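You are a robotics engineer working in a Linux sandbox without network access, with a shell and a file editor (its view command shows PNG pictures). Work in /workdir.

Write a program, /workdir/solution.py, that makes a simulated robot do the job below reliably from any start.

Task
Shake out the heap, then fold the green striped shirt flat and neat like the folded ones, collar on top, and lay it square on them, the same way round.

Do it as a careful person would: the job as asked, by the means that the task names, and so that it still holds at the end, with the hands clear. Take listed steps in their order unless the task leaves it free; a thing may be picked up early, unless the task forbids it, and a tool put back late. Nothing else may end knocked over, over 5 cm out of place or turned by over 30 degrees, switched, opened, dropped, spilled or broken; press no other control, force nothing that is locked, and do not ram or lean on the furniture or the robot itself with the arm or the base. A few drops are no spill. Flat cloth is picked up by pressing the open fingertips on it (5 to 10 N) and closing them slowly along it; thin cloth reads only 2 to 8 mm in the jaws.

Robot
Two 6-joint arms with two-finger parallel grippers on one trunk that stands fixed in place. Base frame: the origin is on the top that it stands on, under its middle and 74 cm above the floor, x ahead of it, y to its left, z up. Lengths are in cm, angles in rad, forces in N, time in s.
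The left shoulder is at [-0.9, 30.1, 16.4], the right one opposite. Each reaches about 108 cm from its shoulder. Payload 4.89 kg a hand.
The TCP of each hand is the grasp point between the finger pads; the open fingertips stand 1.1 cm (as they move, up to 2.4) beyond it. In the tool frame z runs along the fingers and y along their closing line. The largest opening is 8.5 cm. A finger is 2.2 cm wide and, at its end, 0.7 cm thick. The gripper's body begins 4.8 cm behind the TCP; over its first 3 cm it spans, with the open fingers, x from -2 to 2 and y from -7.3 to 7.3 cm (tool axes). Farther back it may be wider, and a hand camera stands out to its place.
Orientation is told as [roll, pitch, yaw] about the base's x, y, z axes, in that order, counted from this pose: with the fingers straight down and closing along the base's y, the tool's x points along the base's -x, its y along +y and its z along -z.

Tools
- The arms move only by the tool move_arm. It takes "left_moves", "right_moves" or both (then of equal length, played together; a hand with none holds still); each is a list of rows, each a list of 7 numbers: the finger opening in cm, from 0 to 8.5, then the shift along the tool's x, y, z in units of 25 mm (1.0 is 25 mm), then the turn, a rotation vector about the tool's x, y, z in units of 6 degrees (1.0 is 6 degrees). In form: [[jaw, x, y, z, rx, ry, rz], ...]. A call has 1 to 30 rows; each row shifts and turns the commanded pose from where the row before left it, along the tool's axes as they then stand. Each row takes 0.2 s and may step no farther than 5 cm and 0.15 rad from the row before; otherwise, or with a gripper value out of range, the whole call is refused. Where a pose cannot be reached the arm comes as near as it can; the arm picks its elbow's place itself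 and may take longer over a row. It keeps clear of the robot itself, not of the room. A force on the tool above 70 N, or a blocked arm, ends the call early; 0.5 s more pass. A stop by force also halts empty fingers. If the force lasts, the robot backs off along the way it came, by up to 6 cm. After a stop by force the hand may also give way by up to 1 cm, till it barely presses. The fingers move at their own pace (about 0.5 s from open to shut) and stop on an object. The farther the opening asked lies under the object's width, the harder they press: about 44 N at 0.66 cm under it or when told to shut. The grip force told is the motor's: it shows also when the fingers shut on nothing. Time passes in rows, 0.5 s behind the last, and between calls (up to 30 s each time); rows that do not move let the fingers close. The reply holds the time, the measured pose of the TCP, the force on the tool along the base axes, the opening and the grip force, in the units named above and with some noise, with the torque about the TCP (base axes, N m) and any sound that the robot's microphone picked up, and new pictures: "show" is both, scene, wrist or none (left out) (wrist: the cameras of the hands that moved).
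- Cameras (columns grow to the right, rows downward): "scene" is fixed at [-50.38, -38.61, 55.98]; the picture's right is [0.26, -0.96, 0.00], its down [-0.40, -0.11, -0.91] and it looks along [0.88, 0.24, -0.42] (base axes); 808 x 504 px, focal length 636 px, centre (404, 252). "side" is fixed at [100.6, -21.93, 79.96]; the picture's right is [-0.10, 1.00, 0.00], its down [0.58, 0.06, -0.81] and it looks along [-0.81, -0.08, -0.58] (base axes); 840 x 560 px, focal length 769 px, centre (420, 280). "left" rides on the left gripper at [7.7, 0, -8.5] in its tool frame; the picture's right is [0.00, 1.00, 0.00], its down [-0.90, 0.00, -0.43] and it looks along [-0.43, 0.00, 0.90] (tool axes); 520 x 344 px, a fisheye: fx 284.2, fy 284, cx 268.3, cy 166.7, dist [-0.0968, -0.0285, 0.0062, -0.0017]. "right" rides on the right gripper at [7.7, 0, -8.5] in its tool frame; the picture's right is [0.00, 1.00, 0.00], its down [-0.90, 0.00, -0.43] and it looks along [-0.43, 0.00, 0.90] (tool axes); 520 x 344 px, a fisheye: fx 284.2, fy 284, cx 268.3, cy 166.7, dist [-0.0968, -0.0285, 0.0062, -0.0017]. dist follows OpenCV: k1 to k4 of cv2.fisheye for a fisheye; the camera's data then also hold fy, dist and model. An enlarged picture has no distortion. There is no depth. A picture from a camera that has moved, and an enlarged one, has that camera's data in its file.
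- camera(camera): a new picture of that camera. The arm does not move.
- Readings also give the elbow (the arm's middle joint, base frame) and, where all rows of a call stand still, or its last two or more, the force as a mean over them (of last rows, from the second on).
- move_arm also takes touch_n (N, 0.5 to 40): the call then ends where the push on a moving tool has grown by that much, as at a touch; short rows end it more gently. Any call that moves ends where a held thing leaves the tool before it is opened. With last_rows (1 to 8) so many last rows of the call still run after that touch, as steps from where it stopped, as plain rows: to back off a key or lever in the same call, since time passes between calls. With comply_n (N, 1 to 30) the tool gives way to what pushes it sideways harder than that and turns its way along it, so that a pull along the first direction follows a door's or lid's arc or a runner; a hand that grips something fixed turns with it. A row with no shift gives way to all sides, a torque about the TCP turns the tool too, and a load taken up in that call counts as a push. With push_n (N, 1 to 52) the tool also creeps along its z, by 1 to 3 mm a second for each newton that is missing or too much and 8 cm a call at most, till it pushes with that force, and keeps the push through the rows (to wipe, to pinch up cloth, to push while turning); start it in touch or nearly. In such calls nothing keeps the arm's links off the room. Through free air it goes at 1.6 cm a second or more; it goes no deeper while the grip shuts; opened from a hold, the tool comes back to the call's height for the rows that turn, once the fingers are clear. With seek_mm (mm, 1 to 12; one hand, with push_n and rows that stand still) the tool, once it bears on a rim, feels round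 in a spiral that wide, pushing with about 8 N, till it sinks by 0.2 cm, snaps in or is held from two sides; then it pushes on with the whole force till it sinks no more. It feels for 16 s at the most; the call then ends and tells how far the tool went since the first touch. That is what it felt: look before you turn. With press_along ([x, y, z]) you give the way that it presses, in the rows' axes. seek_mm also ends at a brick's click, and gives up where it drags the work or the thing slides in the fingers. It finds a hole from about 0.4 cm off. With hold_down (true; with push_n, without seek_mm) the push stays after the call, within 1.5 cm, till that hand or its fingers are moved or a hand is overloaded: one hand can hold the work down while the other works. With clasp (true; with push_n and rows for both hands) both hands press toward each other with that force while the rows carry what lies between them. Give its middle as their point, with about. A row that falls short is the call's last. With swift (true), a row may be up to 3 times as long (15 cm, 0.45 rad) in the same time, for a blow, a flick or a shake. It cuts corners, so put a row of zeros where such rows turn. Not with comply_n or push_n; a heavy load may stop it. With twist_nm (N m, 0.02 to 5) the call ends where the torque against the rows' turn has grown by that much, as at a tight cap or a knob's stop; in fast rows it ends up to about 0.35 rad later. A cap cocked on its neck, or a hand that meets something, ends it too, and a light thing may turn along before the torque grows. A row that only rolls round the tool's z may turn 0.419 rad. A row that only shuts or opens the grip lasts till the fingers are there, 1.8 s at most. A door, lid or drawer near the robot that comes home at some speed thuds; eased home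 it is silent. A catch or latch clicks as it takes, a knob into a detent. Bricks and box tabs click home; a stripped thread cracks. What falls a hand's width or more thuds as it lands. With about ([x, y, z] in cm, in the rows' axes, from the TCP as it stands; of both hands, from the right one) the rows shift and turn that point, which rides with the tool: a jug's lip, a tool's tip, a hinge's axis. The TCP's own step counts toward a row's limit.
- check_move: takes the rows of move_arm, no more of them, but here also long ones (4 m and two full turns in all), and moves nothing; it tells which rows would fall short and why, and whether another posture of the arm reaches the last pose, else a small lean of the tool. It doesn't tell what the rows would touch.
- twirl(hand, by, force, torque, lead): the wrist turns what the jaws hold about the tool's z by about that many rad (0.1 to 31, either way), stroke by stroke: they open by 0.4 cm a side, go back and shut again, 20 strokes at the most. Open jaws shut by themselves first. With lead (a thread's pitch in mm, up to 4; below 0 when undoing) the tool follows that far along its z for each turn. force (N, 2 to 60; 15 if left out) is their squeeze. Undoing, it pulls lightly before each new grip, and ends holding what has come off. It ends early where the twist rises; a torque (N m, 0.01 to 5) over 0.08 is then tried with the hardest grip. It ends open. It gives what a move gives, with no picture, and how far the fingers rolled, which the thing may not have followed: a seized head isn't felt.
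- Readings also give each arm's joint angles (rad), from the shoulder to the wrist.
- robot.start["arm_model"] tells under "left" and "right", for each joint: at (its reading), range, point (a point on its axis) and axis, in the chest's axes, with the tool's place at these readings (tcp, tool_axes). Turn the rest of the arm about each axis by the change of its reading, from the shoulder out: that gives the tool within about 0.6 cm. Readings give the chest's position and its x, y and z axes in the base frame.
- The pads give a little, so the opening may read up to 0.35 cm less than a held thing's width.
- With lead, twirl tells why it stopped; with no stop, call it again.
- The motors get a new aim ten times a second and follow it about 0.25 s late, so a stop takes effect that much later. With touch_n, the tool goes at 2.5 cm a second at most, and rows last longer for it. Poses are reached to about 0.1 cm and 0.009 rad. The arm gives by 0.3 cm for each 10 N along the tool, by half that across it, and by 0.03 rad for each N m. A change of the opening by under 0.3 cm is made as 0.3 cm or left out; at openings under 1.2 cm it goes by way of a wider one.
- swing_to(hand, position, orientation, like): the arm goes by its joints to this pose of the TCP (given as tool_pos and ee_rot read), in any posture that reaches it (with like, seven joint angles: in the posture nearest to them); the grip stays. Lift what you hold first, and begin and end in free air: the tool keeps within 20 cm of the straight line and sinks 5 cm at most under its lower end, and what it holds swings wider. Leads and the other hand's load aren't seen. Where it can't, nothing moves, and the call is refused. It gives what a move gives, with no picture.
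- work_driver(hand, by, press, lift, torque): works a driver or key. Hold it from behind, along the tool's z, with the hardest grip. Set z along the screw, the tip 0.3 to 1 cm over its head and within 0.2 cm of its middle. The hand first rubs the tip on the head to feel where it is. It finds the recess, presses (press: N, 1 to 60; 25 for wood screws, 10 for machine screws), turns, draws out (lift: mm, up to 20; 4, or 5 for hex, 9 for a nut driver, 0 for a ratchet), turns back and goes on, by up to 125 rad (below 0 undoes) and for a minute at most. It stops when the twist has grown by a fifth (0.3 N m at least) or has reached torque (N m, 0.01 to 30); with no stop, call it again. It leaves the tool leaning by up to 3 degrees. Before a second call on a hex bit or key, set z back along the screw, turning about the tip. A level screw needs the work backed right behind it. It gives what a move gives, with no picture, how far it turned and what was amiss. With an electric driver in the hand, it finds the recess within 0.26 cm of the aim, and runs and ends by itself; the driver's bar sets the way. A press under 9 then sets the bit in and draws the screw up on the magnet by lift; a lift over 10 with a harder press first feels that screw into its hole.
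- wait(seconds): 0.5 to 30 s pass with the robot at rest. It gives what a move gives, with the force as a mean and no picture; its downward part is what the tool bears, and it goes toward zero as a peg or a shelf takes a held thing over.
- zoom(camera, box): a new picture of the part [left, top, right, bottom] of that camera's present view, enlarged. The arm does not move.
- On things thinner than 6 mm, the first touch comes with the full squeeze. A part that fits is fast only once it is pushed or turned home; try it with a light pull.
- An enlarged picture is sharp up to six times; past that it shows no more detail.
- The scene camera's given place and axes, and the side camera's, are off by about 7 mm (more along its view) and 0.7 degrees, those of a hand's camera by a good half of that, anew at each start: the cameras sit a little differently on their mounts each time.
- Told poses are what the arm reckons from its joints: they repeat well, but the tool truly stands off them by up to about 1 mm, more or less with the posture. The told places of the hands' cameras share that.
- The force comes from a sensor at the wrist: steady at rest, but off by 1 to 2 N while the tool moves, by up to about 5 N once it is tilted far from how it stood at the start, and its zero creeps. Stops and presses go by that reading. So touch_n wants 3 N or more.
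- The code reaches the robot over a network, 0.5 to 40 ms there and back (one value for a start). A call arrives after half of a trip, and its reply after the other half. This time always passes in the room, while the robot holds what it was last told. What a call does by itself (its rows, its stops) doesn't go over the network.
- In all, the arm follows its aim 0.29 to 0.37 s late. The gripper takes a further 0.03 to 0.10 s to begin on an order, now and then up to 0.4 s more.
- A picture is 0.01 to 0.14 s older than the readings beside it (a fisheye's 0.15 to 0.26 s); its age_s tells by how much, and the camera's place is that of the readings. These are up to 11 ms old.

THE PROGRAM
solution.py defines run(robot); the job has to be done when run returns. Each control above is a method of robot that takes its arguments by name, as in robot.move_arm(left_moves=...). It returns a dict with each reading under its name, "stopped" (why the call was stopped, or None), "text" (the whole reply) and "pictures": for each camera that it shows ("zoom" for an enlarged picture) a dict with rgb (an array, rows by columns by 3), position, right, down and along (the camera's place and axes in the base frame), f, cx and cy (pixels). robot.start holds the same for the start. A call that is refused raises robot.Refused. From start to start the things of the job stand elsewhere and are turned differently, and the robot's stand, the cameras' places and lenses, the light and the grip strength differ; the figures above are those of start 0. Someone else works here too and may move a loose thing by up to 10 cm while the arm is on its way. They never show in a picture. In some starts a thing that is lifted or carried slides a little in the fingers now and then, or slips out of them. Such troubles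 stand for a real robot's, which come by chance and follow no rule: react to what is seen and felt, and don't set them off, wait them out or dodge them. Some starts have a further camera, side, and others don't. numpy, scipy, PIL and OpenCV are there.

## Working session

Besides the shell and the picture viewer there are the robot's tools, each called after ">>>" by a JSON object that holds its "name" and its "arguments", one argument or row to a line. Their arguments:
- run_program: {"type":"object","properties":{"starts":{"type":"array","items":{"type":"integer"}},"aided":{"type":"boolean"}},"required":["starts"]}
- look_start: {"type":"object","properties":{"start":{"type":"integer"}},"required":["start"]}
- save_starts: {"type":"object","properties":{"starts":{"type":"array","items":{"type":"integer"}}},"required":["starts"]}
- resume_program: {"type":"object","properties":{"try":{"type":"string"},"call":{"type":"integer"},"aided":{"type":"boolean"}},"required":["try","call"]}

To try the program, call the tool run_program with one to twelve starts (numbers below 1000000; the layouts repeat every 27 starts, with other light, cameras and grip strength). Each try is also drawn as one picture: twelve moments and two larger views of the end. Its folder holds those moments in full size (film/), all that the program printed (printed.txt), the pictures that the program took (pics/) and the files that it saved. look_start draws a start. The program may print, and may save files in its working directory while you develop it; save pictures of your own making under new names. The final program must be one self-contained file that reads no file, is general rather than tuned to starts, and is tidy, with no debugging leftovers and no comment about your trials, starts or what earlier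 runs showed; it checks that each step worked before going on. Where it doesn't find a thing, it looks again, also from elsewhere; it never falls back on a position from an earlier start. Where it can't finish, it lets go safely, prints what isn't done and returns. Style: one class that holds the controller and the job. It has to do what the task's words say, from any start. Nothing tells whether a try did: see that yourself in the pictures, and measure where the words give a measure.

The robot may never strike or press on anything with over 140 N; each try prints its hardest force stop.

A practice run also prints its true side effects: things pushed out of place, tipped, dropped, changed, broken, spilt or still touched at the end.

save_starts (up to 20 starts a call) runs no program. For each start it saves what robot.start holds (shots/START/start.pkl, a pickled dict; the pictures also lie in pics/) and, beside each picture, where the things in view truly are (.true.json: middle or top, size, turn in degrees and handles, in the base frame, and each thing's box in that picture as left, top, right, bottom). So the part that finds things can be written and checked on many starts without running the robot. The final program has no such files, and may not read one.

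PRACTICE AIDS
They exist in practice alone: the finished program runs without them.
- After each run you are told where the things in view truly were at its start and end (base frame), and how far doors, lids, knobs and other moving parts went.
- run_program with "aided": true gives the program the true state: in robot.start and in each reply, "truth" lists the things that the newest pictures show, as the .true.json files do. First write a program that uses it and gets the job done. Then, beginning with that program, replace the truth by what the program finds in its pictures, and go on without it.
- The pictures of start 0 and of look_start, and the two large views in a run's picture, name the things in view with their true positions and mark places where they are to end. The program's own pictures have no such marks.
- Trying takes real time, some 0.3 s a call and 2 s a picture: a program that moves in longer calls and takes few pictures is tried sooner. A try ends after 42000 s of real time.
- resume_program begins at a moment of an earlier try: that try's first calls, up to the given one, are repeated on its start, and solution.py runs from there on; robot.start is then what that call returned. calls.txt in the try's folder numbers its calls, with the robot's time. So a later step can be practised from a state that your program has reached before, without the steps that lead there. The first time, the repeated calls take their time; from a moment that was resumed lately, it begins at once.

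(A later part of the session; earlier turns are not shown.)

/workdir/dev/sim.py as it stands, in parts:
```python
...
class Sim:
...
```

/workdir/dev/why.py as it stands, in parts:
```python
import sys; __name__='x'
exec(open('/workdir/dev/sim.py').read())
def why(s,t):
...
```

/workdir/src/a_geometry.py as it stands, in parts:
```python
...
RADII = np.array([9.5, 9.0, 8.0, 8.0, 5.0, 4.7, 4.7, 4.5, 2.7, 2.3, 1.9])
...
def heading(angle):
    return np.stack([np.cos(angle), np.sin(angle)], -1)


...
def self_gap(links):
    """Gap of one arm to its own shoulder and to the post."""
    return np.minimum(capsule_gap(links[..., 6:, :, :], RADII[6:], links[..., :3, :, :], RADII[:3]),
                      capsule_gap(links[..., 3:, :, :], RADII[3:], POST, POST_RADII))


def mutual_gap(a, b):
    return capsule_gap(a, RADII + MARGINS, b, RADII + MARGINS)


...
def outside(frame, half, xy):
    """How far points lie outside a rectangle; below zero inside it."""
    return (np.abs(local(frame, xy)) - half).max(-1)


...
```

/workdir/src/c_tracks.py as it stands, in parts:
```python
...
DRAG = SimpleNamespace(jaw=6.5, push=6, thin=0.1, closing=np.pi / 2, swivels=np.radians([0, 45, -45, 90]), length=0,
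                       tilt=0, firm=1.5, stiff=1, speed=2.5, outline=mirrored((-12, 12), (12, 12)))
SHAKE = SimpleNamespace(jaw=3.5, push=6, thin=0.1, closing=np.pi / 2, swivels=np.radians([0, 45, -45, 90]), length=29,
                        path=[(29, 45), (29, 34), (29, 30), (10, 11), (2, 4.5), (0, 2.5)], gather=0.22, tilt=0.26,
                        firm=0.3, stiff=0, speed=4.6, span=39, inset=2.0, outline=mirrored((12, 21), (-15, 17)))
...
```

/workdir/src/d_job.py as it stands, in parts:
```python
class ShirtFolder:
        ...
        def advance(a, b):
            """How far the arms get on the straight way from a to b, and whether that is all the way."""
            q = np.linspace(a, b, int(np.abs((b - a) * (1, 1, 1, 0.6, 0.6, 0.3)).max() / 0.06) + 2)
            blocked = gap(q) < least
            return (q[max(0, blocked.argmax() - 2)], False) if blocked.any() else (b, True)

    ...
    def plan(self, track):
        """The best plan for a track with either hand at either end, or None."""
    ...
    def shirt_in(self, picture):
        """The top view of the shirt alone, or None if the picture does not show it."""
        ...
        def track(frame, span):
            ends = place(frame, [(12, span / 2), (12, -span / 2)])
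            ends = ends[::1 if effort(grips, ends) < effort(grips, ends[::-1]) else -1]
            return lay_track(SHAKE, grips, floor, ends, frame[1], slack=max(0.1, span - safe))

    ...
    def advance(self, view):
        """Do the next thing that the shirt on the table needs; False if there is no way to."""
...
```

View /tmp/a.jpg

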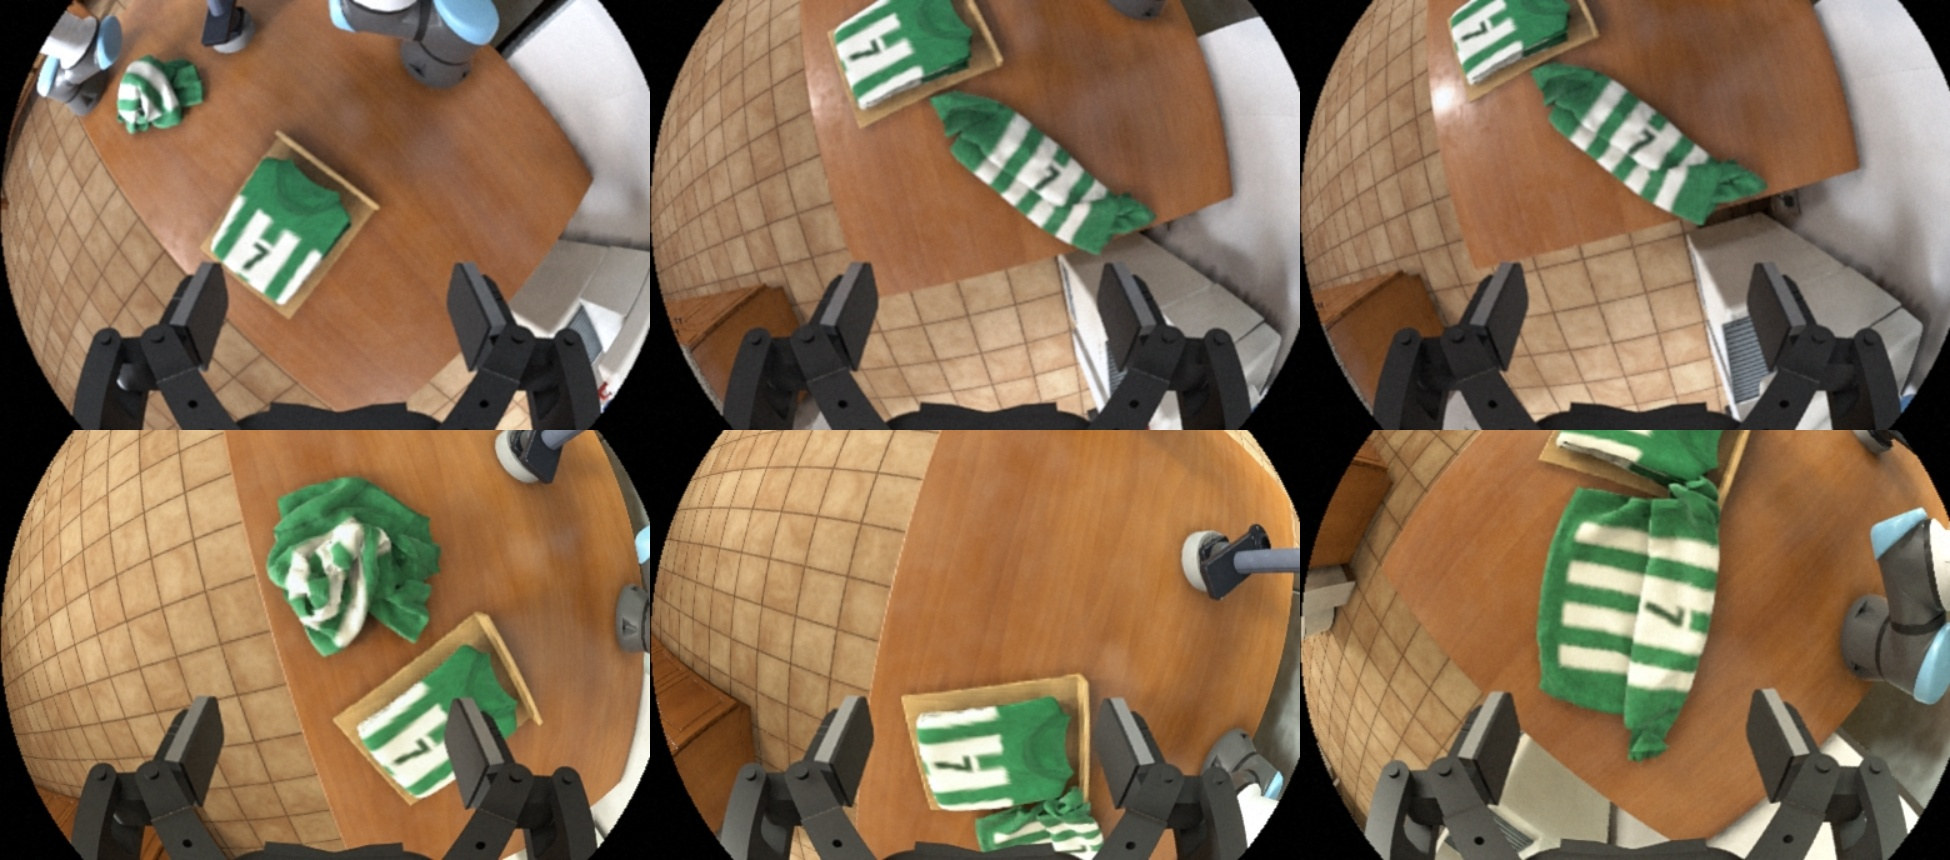

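```bash
cd /workdir; cat > dev/replan.py <<'E'
import sys; __name__='x'
exec(open('/workdir/dev/sim.py').read())
class Got(Exception): pass
class Re(ShirtFolder):
    def take(s,plan): s.got=plan; raise Got
    def find_pile(s,shirt=None): pass
def replan(f,last,shaken):
    p=pickle.load(open(f,'rb')); n=int(f.split('start')[1].split('/')[0]); s=Re(Sim(n)); s.table=p['table']; s.pile=p['pile']; s.last=last; s.shaken=shaken
    v=s.shirt_in(p['fish']); s.outline=v.points[(v.points @ heading(np.arange(8) * np.pi / 4).T).argmax(0)]
    try: s.advance(v)
    except Got: return s,s.got
def show(s,plan):
    print('cost',plan.cost,'hang',plan.track.hang)
    for i in range(len(plan.track.points)):
        print(i,*[f"{h[0]} {w.p[i].round()} z{(-w.R[i][:,2]).round(1)} q{w.q[i].round(1)} bey {(outside(*s.table,w.links[i,3:10]).max(-1)+RADII[3:10]).max():.0f} self {self_gap(w.links[i]):.0f}" for h,w in plan.ways.items()],f"mut {mutual_gap(*[w.links[i] for w in plan.ways.values()]):.0f}")
E
cat > /tmp/r.py <<'E'
exec(open('/workdir/dev/replan.py').read())
out=[]
for f,l,sh in (('runs/019_start7/02_drag.pkl',DRAG,False),('runs/019_start7/04_shake.pkl',SHAKE,True),('runs/019_start0/02_drag.pkl',DRAG,False)):
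    s,p=replan(f,l,sh); show(s,p); out.append({h:(w.p.round(2).tolist(),w.R.round(4).tolist(),w.q.round(3).tolist()) for h,w in p.ways.items()})
json.dump(out,open('/tmp/plans.json','w'))
E
python /tmp/r.py
```

```text
cost 6.260611717632599 hang 12
0 l [35. -3. 13.] z[-0. -0.  1.] q[0.7 0.2 1.9 2.1 1.6 2. ] bey -9 self 18 r [ 30. -25.  12.] z[0.4 0.2 0.9] q[ 0.3 -0.1  2.2  1.6  1.7 -0.2] bey 16 self 15 mut 5
1 l [35. -3.  3.] z[-0. -0.  1.] q[0.7 0.4 2.  2.4 1.6 2. ] bey -12 self 16 r [ 30. -25.   2.] z[0.4 0.2 0.9] q[ 0.3  0.1  2.3  1.9  1.7 -0.2] bey 9 self 14 mut 5
2 l [35. -3.  8.] z[-0. -0.  1.] q[0.7 0.3 2.  2.3 1.6 2. ] bey -12 self 17 r [ 30. -25.   7.] z[0.4 0.2 0.9] q[ 0.3  0.   2.3  1.8  1.7 -0.2] bey 13 self 14 mut 5
3 l [35. -3. 21.] z[-0. -0.  1.] q[0.7 0.1 1.8 1.9 1.6 2. ] bey -5 self 19 r [ 30. -25.  20.] z[0.6 0.3 0.7] q[ 0.3  0.   1.9  1.2  1.7 -0.2] bey 13 self 17 mut 4
4 l [35. -3. 34.] z[-0. -0.  1.] q[0.7 0.1 1.5 1.6 1.6 2. ] bey -2 self 20 r [ 30. -25.  33.] z[0.6 0.3 0.7] q[ 0.3 -0.   1.6  0.8  1.7 -0.2] bey 15 self 19 mut 4
5 l [35. -3. 47.] z[-0. -0.  1.] q[0.7 0.1 1.1 1.2 1.6 2. ] bey -5 self 19 r [ 30. -25.  47.] z[0.6 0.3 0.7] q[ 0.3  0.   1.3  0.5  1.7 -0.2] bey 14 self 18 mut 4
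6 l [44.  4. 47.] z[-0. -0.  1.] q[0.5 0.1 1.1 1.2 1.6 1.8] bey -5 self 19 r [ 38. -20.  47.] z[0.4 0.2 0.9] q[ 0.3  0.1  1.1  0.7  1.7 -0.2] bey 12 self 20 mut 7
7 l [51. 13. 47.] z[-0. -0.  1.] q[0.3 0.1 1.1 1.2 1.6 1.6] bey -5 self 21 r [ 45. -13.  47.] z[0.2 0.1 1. ] q[ 0.4  0.2  1.   0.9  1.6 -0.1] bey 11 self 20 mut 11
8 l [57. 24. 47.] z[-0. -0.  1.] q[0.1 0.1 1.1 1.2 1.6 1.4] bey -4 self 23 r [50. -4. 47.] z[-0. -0.  1.] q[ 0.5  0.2  1.   1.2  1.6 -0. ] bey 7 self 20 mut 14
9 l [59. 31. 47.] z[-0. -0.  1.] q[-0.   0.1  1.1  1.2  1.6  1.3] bey -4 self 25 r [51.  2. 47.] z[-0. -0.  1.] q[0.6 0.4 0.8 1.2 1.6 0. ] bey 5 self 19 mut 15
10 l [61. 38. 47.] z[-0. -0.  1.] q[-0.2  0.2  1.1  1.2  1.6  1.1] bey -4 self 25 r [53.  7. 47.] z[-0. -0.  1.] q[0.6 0.6 0.5 1.1 1.6 0.1] bey 3 self 19 mut 16
11 l [61. 45. 47.] z[-0. -0.  1.] q[-0.3  0.2  1.1  1.2  1.6  1. ] bey -1 self 25 r [52. 13. 47.] z[-0.2 -0.1  1. ] q[0.7 0.5 0.8 1.5 1.6 0.2] bey -2 self 17 mut 19
12 l [62. 53. 47.] z[-0. -0.  1.] q[-0.4  0.2  1.   1.2  1.6  0.9] bey 4 self 25 r [53. 20. 47.] z[-0.2 -0.1  1. ] q[0.8 0.7 0.4 1.3 1.6 0.2] bey -5 self 16 mut 17
13 l [62. 55. 47.] z[-0. -0.  1.] q[-0.5  0.2  1.   1.2  1.6  0.8] bey 6 self 25 r [52. 17. 47.] z[-0.2 -0.1  1. ] q[0.8 0.6 0.6 1.4 1.6 0.2] bey -4 self 16 mut 19
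14 l [62. 55. 36.] z[-0. -0.  1.] q[-0.5  0.2  1.3  1.5  1.6  0.8] bey 6 self 25 r [52. 17. 36.] z[-0.2 -0.1  1. ] q[0.8 0.5 1.  1.8 1.6 0.2] bey -4 self 16 mut 18
15 l [62. 55. 32.] z[-0. -0.  1.] q[-0.5  0.2  1.4  1.6  1.6  0.8] bey 6 self 25 r [52. 17. 32.] z[-0.2 -0.1  1. ] q[0.8 0.5 1.1 1.9 1.6 0.2] bey -4 self 16 mut 18
16 l [53. 58. 23.] z[-0.2  0.1  1. ] q[-0.7 -0.1  2.   2.1  1.4  0.6] bey -0 self 21 r [43. 20. 23.] z[-0.2 -0.1  1. ] q[0.9 0.4 1.4 2.1 1.7 0.3] bey -2 self 14 mut 13
17 l [43. 60. 13.] z[-0.5  0.1  0.9] q[-1.1 -0.3  2.5  2.4  1.1  0.2] bey 4 self 9 r [34. 23. 13.] z[-0.2 -0.1  1. ] q[1.  0.5 1.6 2.3 1.7 0.5] bey -2 self 11 mut 2
18 l [34. 60.  6.] z[-0.7  0.5  0.5] q[-1.7  0.   2.6  1.8  0.8 -0.9] bey 15 self 4 r [27. 27.  7.] z[-0.1 -0.3  0.9] q[1.1 0.6 1.7 2.7 1.5 0.6] bey -4 self 9 mut 3
19 l [32. 60.  4.] z[-0.7  0.5  0.5] q[-1.8  0.1  2.6  1.8  0.9 -1. ] bey 15 self 3 r [25. 29.  5.] z[-0.1 -0.3  0.9] q[1.1 0.6 1.7 2.7 1.5 0.6] bey -5 self 8 mut 3
20 l [32. 60. 12.] z[-0.7  0.5  0.5] q[-1.8 -0.2  2.5  1.4  0.9 -1. ] bey 15 self 1 r [25. 29. 13.] z[-0.1 -0.3  0.9] q[1.1 0.5 1.6 2.5 1.5 0.6] bey -1 self 10 mut 3
cost 1.8014701485251194 hang 9
0 r [56. 22. 13.] z[-0. -0.  1.] q[0.7 0.8 0.9 1.8 1.6 0.9] bey -4 self 17 l [60. 48. 13.] z[-0. -0.  1.] q[-0.4  0.2  1.9  2.1  1.6 -0.5] bey -1 self 23 mut 12
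1 r [56. 22.  3.] z[-0. -0.  1.] q[0.7 0.9 1.  2.  1.6 0.9] bey -4 self 18 l [60. 48.  3.] z[-0. -0.  1.] q[-0.4  0.4  2.   2.4  1.6 -0.5] bey -1 self 22 mut 12
2 r [56. 22.  8.] z[-0. -0.  1.] q[0.7 0.9 1.  1.9 1.6 0.9] bey -4 self 18 l [60. 48.  8.] z[-0. -0.  1.] q[-0.4  0.3  2.   2.3  1.6 -0.5] bey -1 self 22 mut 12
3 r [56. 22. 19.] z[-0. -0.  1.] q[0.7 0.8 0.8 1.6 1.6 0.9] bey -4 self 17 l [60. 48. 19.] z[-0. -0.  1.] q[-0.4  0.2  1.8  2.   1.6 -0.5] bey -1 self 24 mut 12
4 r [56. 22. 30.] z[-0. -0.  1.] q[0.7 0.9 0.5 1.3 1.6 0.9] bey -4 self 18 l [60. 48. 30.] z[-0. -0.  1.] q[-0.4  0.1  1.6  1.7  1.6 -0.5] bey -1 self 25 mut 12
5 r [56. 21. 41.] z[-0.  -0.3  1. ] q[0.7 0.7 0.5 1.4 1.4 0.9] bey -0 self 18 l [60. 48. 41.] z[-0. -0.  1.] q[-0.4  0.1  1.3  1.4  1.6 -0.5] bey -1 self 25 mut 14
6 r [56. 21. 52.] z[-0.1 -0.5  0.9] q[0.6 0.6 0.5 1.5 1.2 0.9] bey 3 self 19 l [60. 48. 52.] z[-0. -0.  1.] q[-0.4  0.2  0.9  1.1  1.6 -0.5] bey -1 self 25 mut 17
7 r [45. 29. 52.] z[ 0.1 -0.5  0.8] q[0.8 0.7 0.4 1.4 1.1 1.1] bey -4 self 16 l [52. 55. 52.] z[-0. -0.  1.] q[-0.6  0.   1.1  1.1  1.6 -0.8] bey -1 self 25 mut 14
8 r [34. 34. 52.] z[ 0.3 -0.6  0.8] q[0.9 0.6 0.6 1.5 0.9 1.2] bey -7 self 13 l [43. 60. 52.] z[-0. -0.  1.] q[-0.8 -0.1  1.2  1.1  1.6 -1.2] bey -0 self 25 mut 7
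9 r [22. 38. 52.] z[ 0.5 -0.5  0.7] q[1.  0.7 0.4 1.3 0.8 1.5] bey -10 self 10 l [35. 62. 52.] z[ 0.2 -0.1  1. ] q[-0.8 -0.2  1.3  1.   1.8 -1.3] bey -1 self 22 mut 2
10 r [22. 38. 44.] z[ 0.3 -0.4  0.8] q[1.1 0.6 0.7 1.6 1.1 1.6] bey -6 self 9 l [35. 62. 44.] z[ 0.2 -0.1  1. ] q[-0.8 -0.3  1.6  1.2  1.8 -1.3] bey -1 self 19 mut 2
11 r [30. 34. 34.] z[ 0.2 -0.1  1. ] q[1.  0.8 0.5 1.3 1.3 1.5] bey -12 self 9 l [43. 57. 34.] z[ 0.2 -0.1  1. ] q[-0.6 -0.2  1.7  1.4  1.8 -1.1] bey 1 self 21 mut 7
12 r [39. 29. 25.] z[ 0.2 -0.1  1. ] q[0.9 0.7 0.9 1.5 1.3 1.4] bey -8 self 12 l [52. 52. 25.] z[ 0.2 -0.1  1. ] q[-0.4  0.1  1.8  1.6  1.8 -0.9] bey -1 self 24 mut 8
13 r [47. 24. 15.] z[ 0.2 -0.1  1. ] q[0.8 0.8 1.  1.7 1.3 1.3] bey -4 self 16 l [61. 47. 15.] z[ 0.2 -0.1  1. ] q[-0.3  0.3  1.7  1.8  1.8 -0.8] bey -0 self 25 mut 10
14 r [54. 21. 10.] z[ 0.2 -0.1  1. ] q[0.7 0.8 1.  1.8 1.3 1.2] bey 1 self 20 l [67. 43. 10.] z[ 0.2 -0.1  1. ] q[-0.2  0.5  1.5  1.9  1.7 -0.7] bey 2 self 25 mut 10
15 r [60. 17.  5.] z[ 0.2 -0.1  1. ] q[0.6 0.9 1.  1.8 1.3 1.1] bey 7 self 23 l [74. 40.  5.] z[ 0.2 -0.1  1. ] q[-0.1  0.7  1.4  1.8  1.7 -0.6] bey 4 self 25 mut 11
16 r [62. 16.  4.] z[ 0.2 -0.1  1. ] q[0.6 0.9 1.  1.8 1.3 1.1] bey 9 self 24 l [75. 39.  4.] z[ 0.2 -0.1  1. ] q[-0.1  0.7  1.3  1.8  1.7 -0.6] bey 4 self 25 mut 11
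17 r [62. 16. 12.] z[ 0.2 -0.1  1. ] q[0.6 0.9 0.9 1.6 1.3 1.1] bey 9 self 24 l [75. 39. 12.] z[ 0.2 -0.1  1. ] q[-0.1  0.7  1.2  1.7  1.7 -0.6] bey 4 self 25 mut 11
cost 5.829687822439042 hang 11
0 l [20. 13. 13.] z[-0. -0.  1.] q[ 0.7 -0.4  2.4  2.1  1.6  2. ] bey 10 self 11 r [ 14. -10.  12.] z[0.1 0.5 0.9] q[ 1.   0.   2.1  1.6  1.7 -0.3] bey 17 self 5 mut 1
1 l [20. 13.  3.] z[-0. -0.  1.] q[ 0.7 -0.1  2.6  2.5  1.6  2. ] bey -1 self 6 r [ 14. -10.   2.] z[0.1 0.5 0.9] q[ 1.   0.2  2.2  1.9  1.7 -0.3] bey 9 self 1 mut 1
2 l [21. 13.  8.] z[0.3 0.2 0.9] q[ 0.4 -0.2  2.5  2.1  1.3  1.7] bey 4 self 9 r [ 15. -10.   7.] z[0.3 0.4 0.8] q[ 0.9  0.1  2.2  1.7  1.6 -0.5] bey 11 self 3 mut 5
3 l [22. 13. 20.] z[0.7 0.1 0.7] q[ 0.4 -0.1  2.   1.2  1.2  1.7] bey -2 self 15 r [ 15. -10.  20.] z[0.3 0.6 0.7] q[ 1.   0.1  1.8  1.1  1.7 -0.4] bey 11 self 11 mut 2
4 l [22. 13. 33.] z[0.7 0.1 0.7] q[ 0.4 -0.1  1.8  0.9  1.2  1.7] bey 0 self 18 r [ 15. -10.  33.] z[0.3 0.6 0.7] q[ 1.   0.1  1.5  0.8  1.7 -0.4] bey 14 self 14 mut 2
5 l [21. 13. 47.] z[0.5 0.1 0.8] q[ 0.4 -0.2  1.4  0.7  1.2  1.7] bey 4 self 21 r [ 14. -10.  47.] z[0.2 0.7 0.7] q[ 1.1  0.1  1.2  0.5  1.8 -0.2] bey 14 self 15 mut 2
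6 l [30. 19. 47.] z[ 0.3 -0.   1. ] q[ 0.3 -0.2  1.4  0.9  1.5  1.7] bey 3 self 21 r [24. -7. 47.] z[0.1 0.5 0.9] q[ 0.9  0.1  1.1  0.7  1.8 -0.4] bey 12 self 20 mut 5
7 l [37. 27. 47.] z[-0. -0.  1.] q[ 0.1 -0.3  1.5  1.2  1.6  1.5] bey 5 self 17 r [33. -2. 47.] z[0.  0.3 1. ] q[ 0.8  0.1  1.1  1.   1.7 -0.6] bey 9 self 19 mut 10
8 l [44. 37. 47.] z[-0. -0.  1.] q[-0.2 -0.2  1.5  1.2  1.6  1.2] bey 0 self 16 r [41.  4. 47.] z[-0. -0.  1.] q[ 0.7  0.2  1.   1.2  1.6 -0.8] bey 4 self 18 mut 15
9 l [49. 49. 47.] z[-0. -0.  1.] q[-0.5 -0.1  1.4  1.2  1.6  1. ] bey -4 self 22 r [48. 13. 47.] z[-0.  -0.3  1. ] q[ 0.7  0.4  0.8  1.4  1.4 -0.8] bey 5 self 18 mut 21
10 l [51. 56. 47.] z[-0. -0.  1.] q[-0.6 -0.1  1.3  1.2  1.6  1. ] bey -0 self 25 r [50. 19. 47.] z[-0.  -0.3  1. ] q[ 0.7  0.6  0.5  1.3  1.4 -0.8] bey 3 self 17 mut 23
11 l [52. 63. 47.] z[-0. -0.  1.] q[-0.7  0.   1.2  1.2  1.6  0.9] bey 6 self 25 r [51. 24. 47.] z[-0.2 -0.3  0.9] q[ 0.8  0.6  0.5  1.5  1.6 -0.8] bey -1 self 15 mut 17
12 l [52. 64. 47.] z[-0. -0.  1.] q[-0.7  0.   1.2  1.2  1.6  0.9] bey 6 self 25 r [51. 24. 47.] z[-0.2 -0.3  0.9] q[ 0.8  0.6  0.6  1.5  1.6 -0.8] bey -0 self 15 mut 17
13 l [52. 64. 36.] z[-0. -0.  1.] q[-0.7 -0.   1.5  1.5  1.6  0.9] bey 6 self 25 r [51. 24. 36.] z[-0.2 -0.3  0.9] q[ 0.8  0.5  1.   1.9  1.6 -0.8] bey -0 self 15 mut 17
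14 l [51. 64. 32.] z[-0.3 -0.   1. ] q[-0.8 -0.1  1.8  1.9  1.4  0.8] bey 4 self 24 r [51. 24. 32.] z[-0.2 -0.3  0.9] q[ 0.8  0.5  1.1  2.   1.6 -0.8] bey -0 self 15 mut 17
15 l [41. 64. 22.] z[-0.5  0.3  0.8] q[-1.2 -0.3  2.2  1.8  1.   0.2] bey 3 self 17 r [42. 24. 23.] z[-0.2 -0.3  0.9] q[ 0.9  0.5  1.4  2.3  1.6 -0.7] bey -2 self 13 mut 8
16 l [32. 64. 12.] z[-0.6  0.5  0.6] q[-1.7 -0.1  2.4  1.5  1.  -0.5] bey 12 self 8 r [32. 25. 13.] z[-0.2 -0.3  0.9] q[ 1.   0.5  1.6  2.5  1.7 -0.6] bey -2 self 11 mut 7
17 l [24. 61.  6.] z[-0.6  0.5  0.6] q[-1.9 -0.1  2.5  1.6  1.2 -0.8] bey 13 self 2 r [24. 27.  7.] z[-0.2 -0.3  0.9] q[ 1.2  0.6  1.7  2.6  1.7 -0.5] bey -2 self 7 mut 5
18 l [22. 60.  4.] z[-0.6  0.5  0.6] q[-2.  -0.   2.6  1.7  1.2 -0.8] bey 14 self 1 r [22. 28.  5.] z[-0.2 -0.3  0.9] q[ 1.2  0.6  1.7  2.7  1.7 -0.4] bey -3 self 6 mut 4
19 l [22. 60. 12.] z[-0.6  0.5  0.6] q[-2.  -0.3  2.5  1.3  1.2 -0.8] bey 14 self 1 r [22. 28. 13.] z[-0.2 -0.3  0.9] q[ 1.2  0.5  1.6  2.5  1.7 -0.4] bey 1 self 9 mut 4
```

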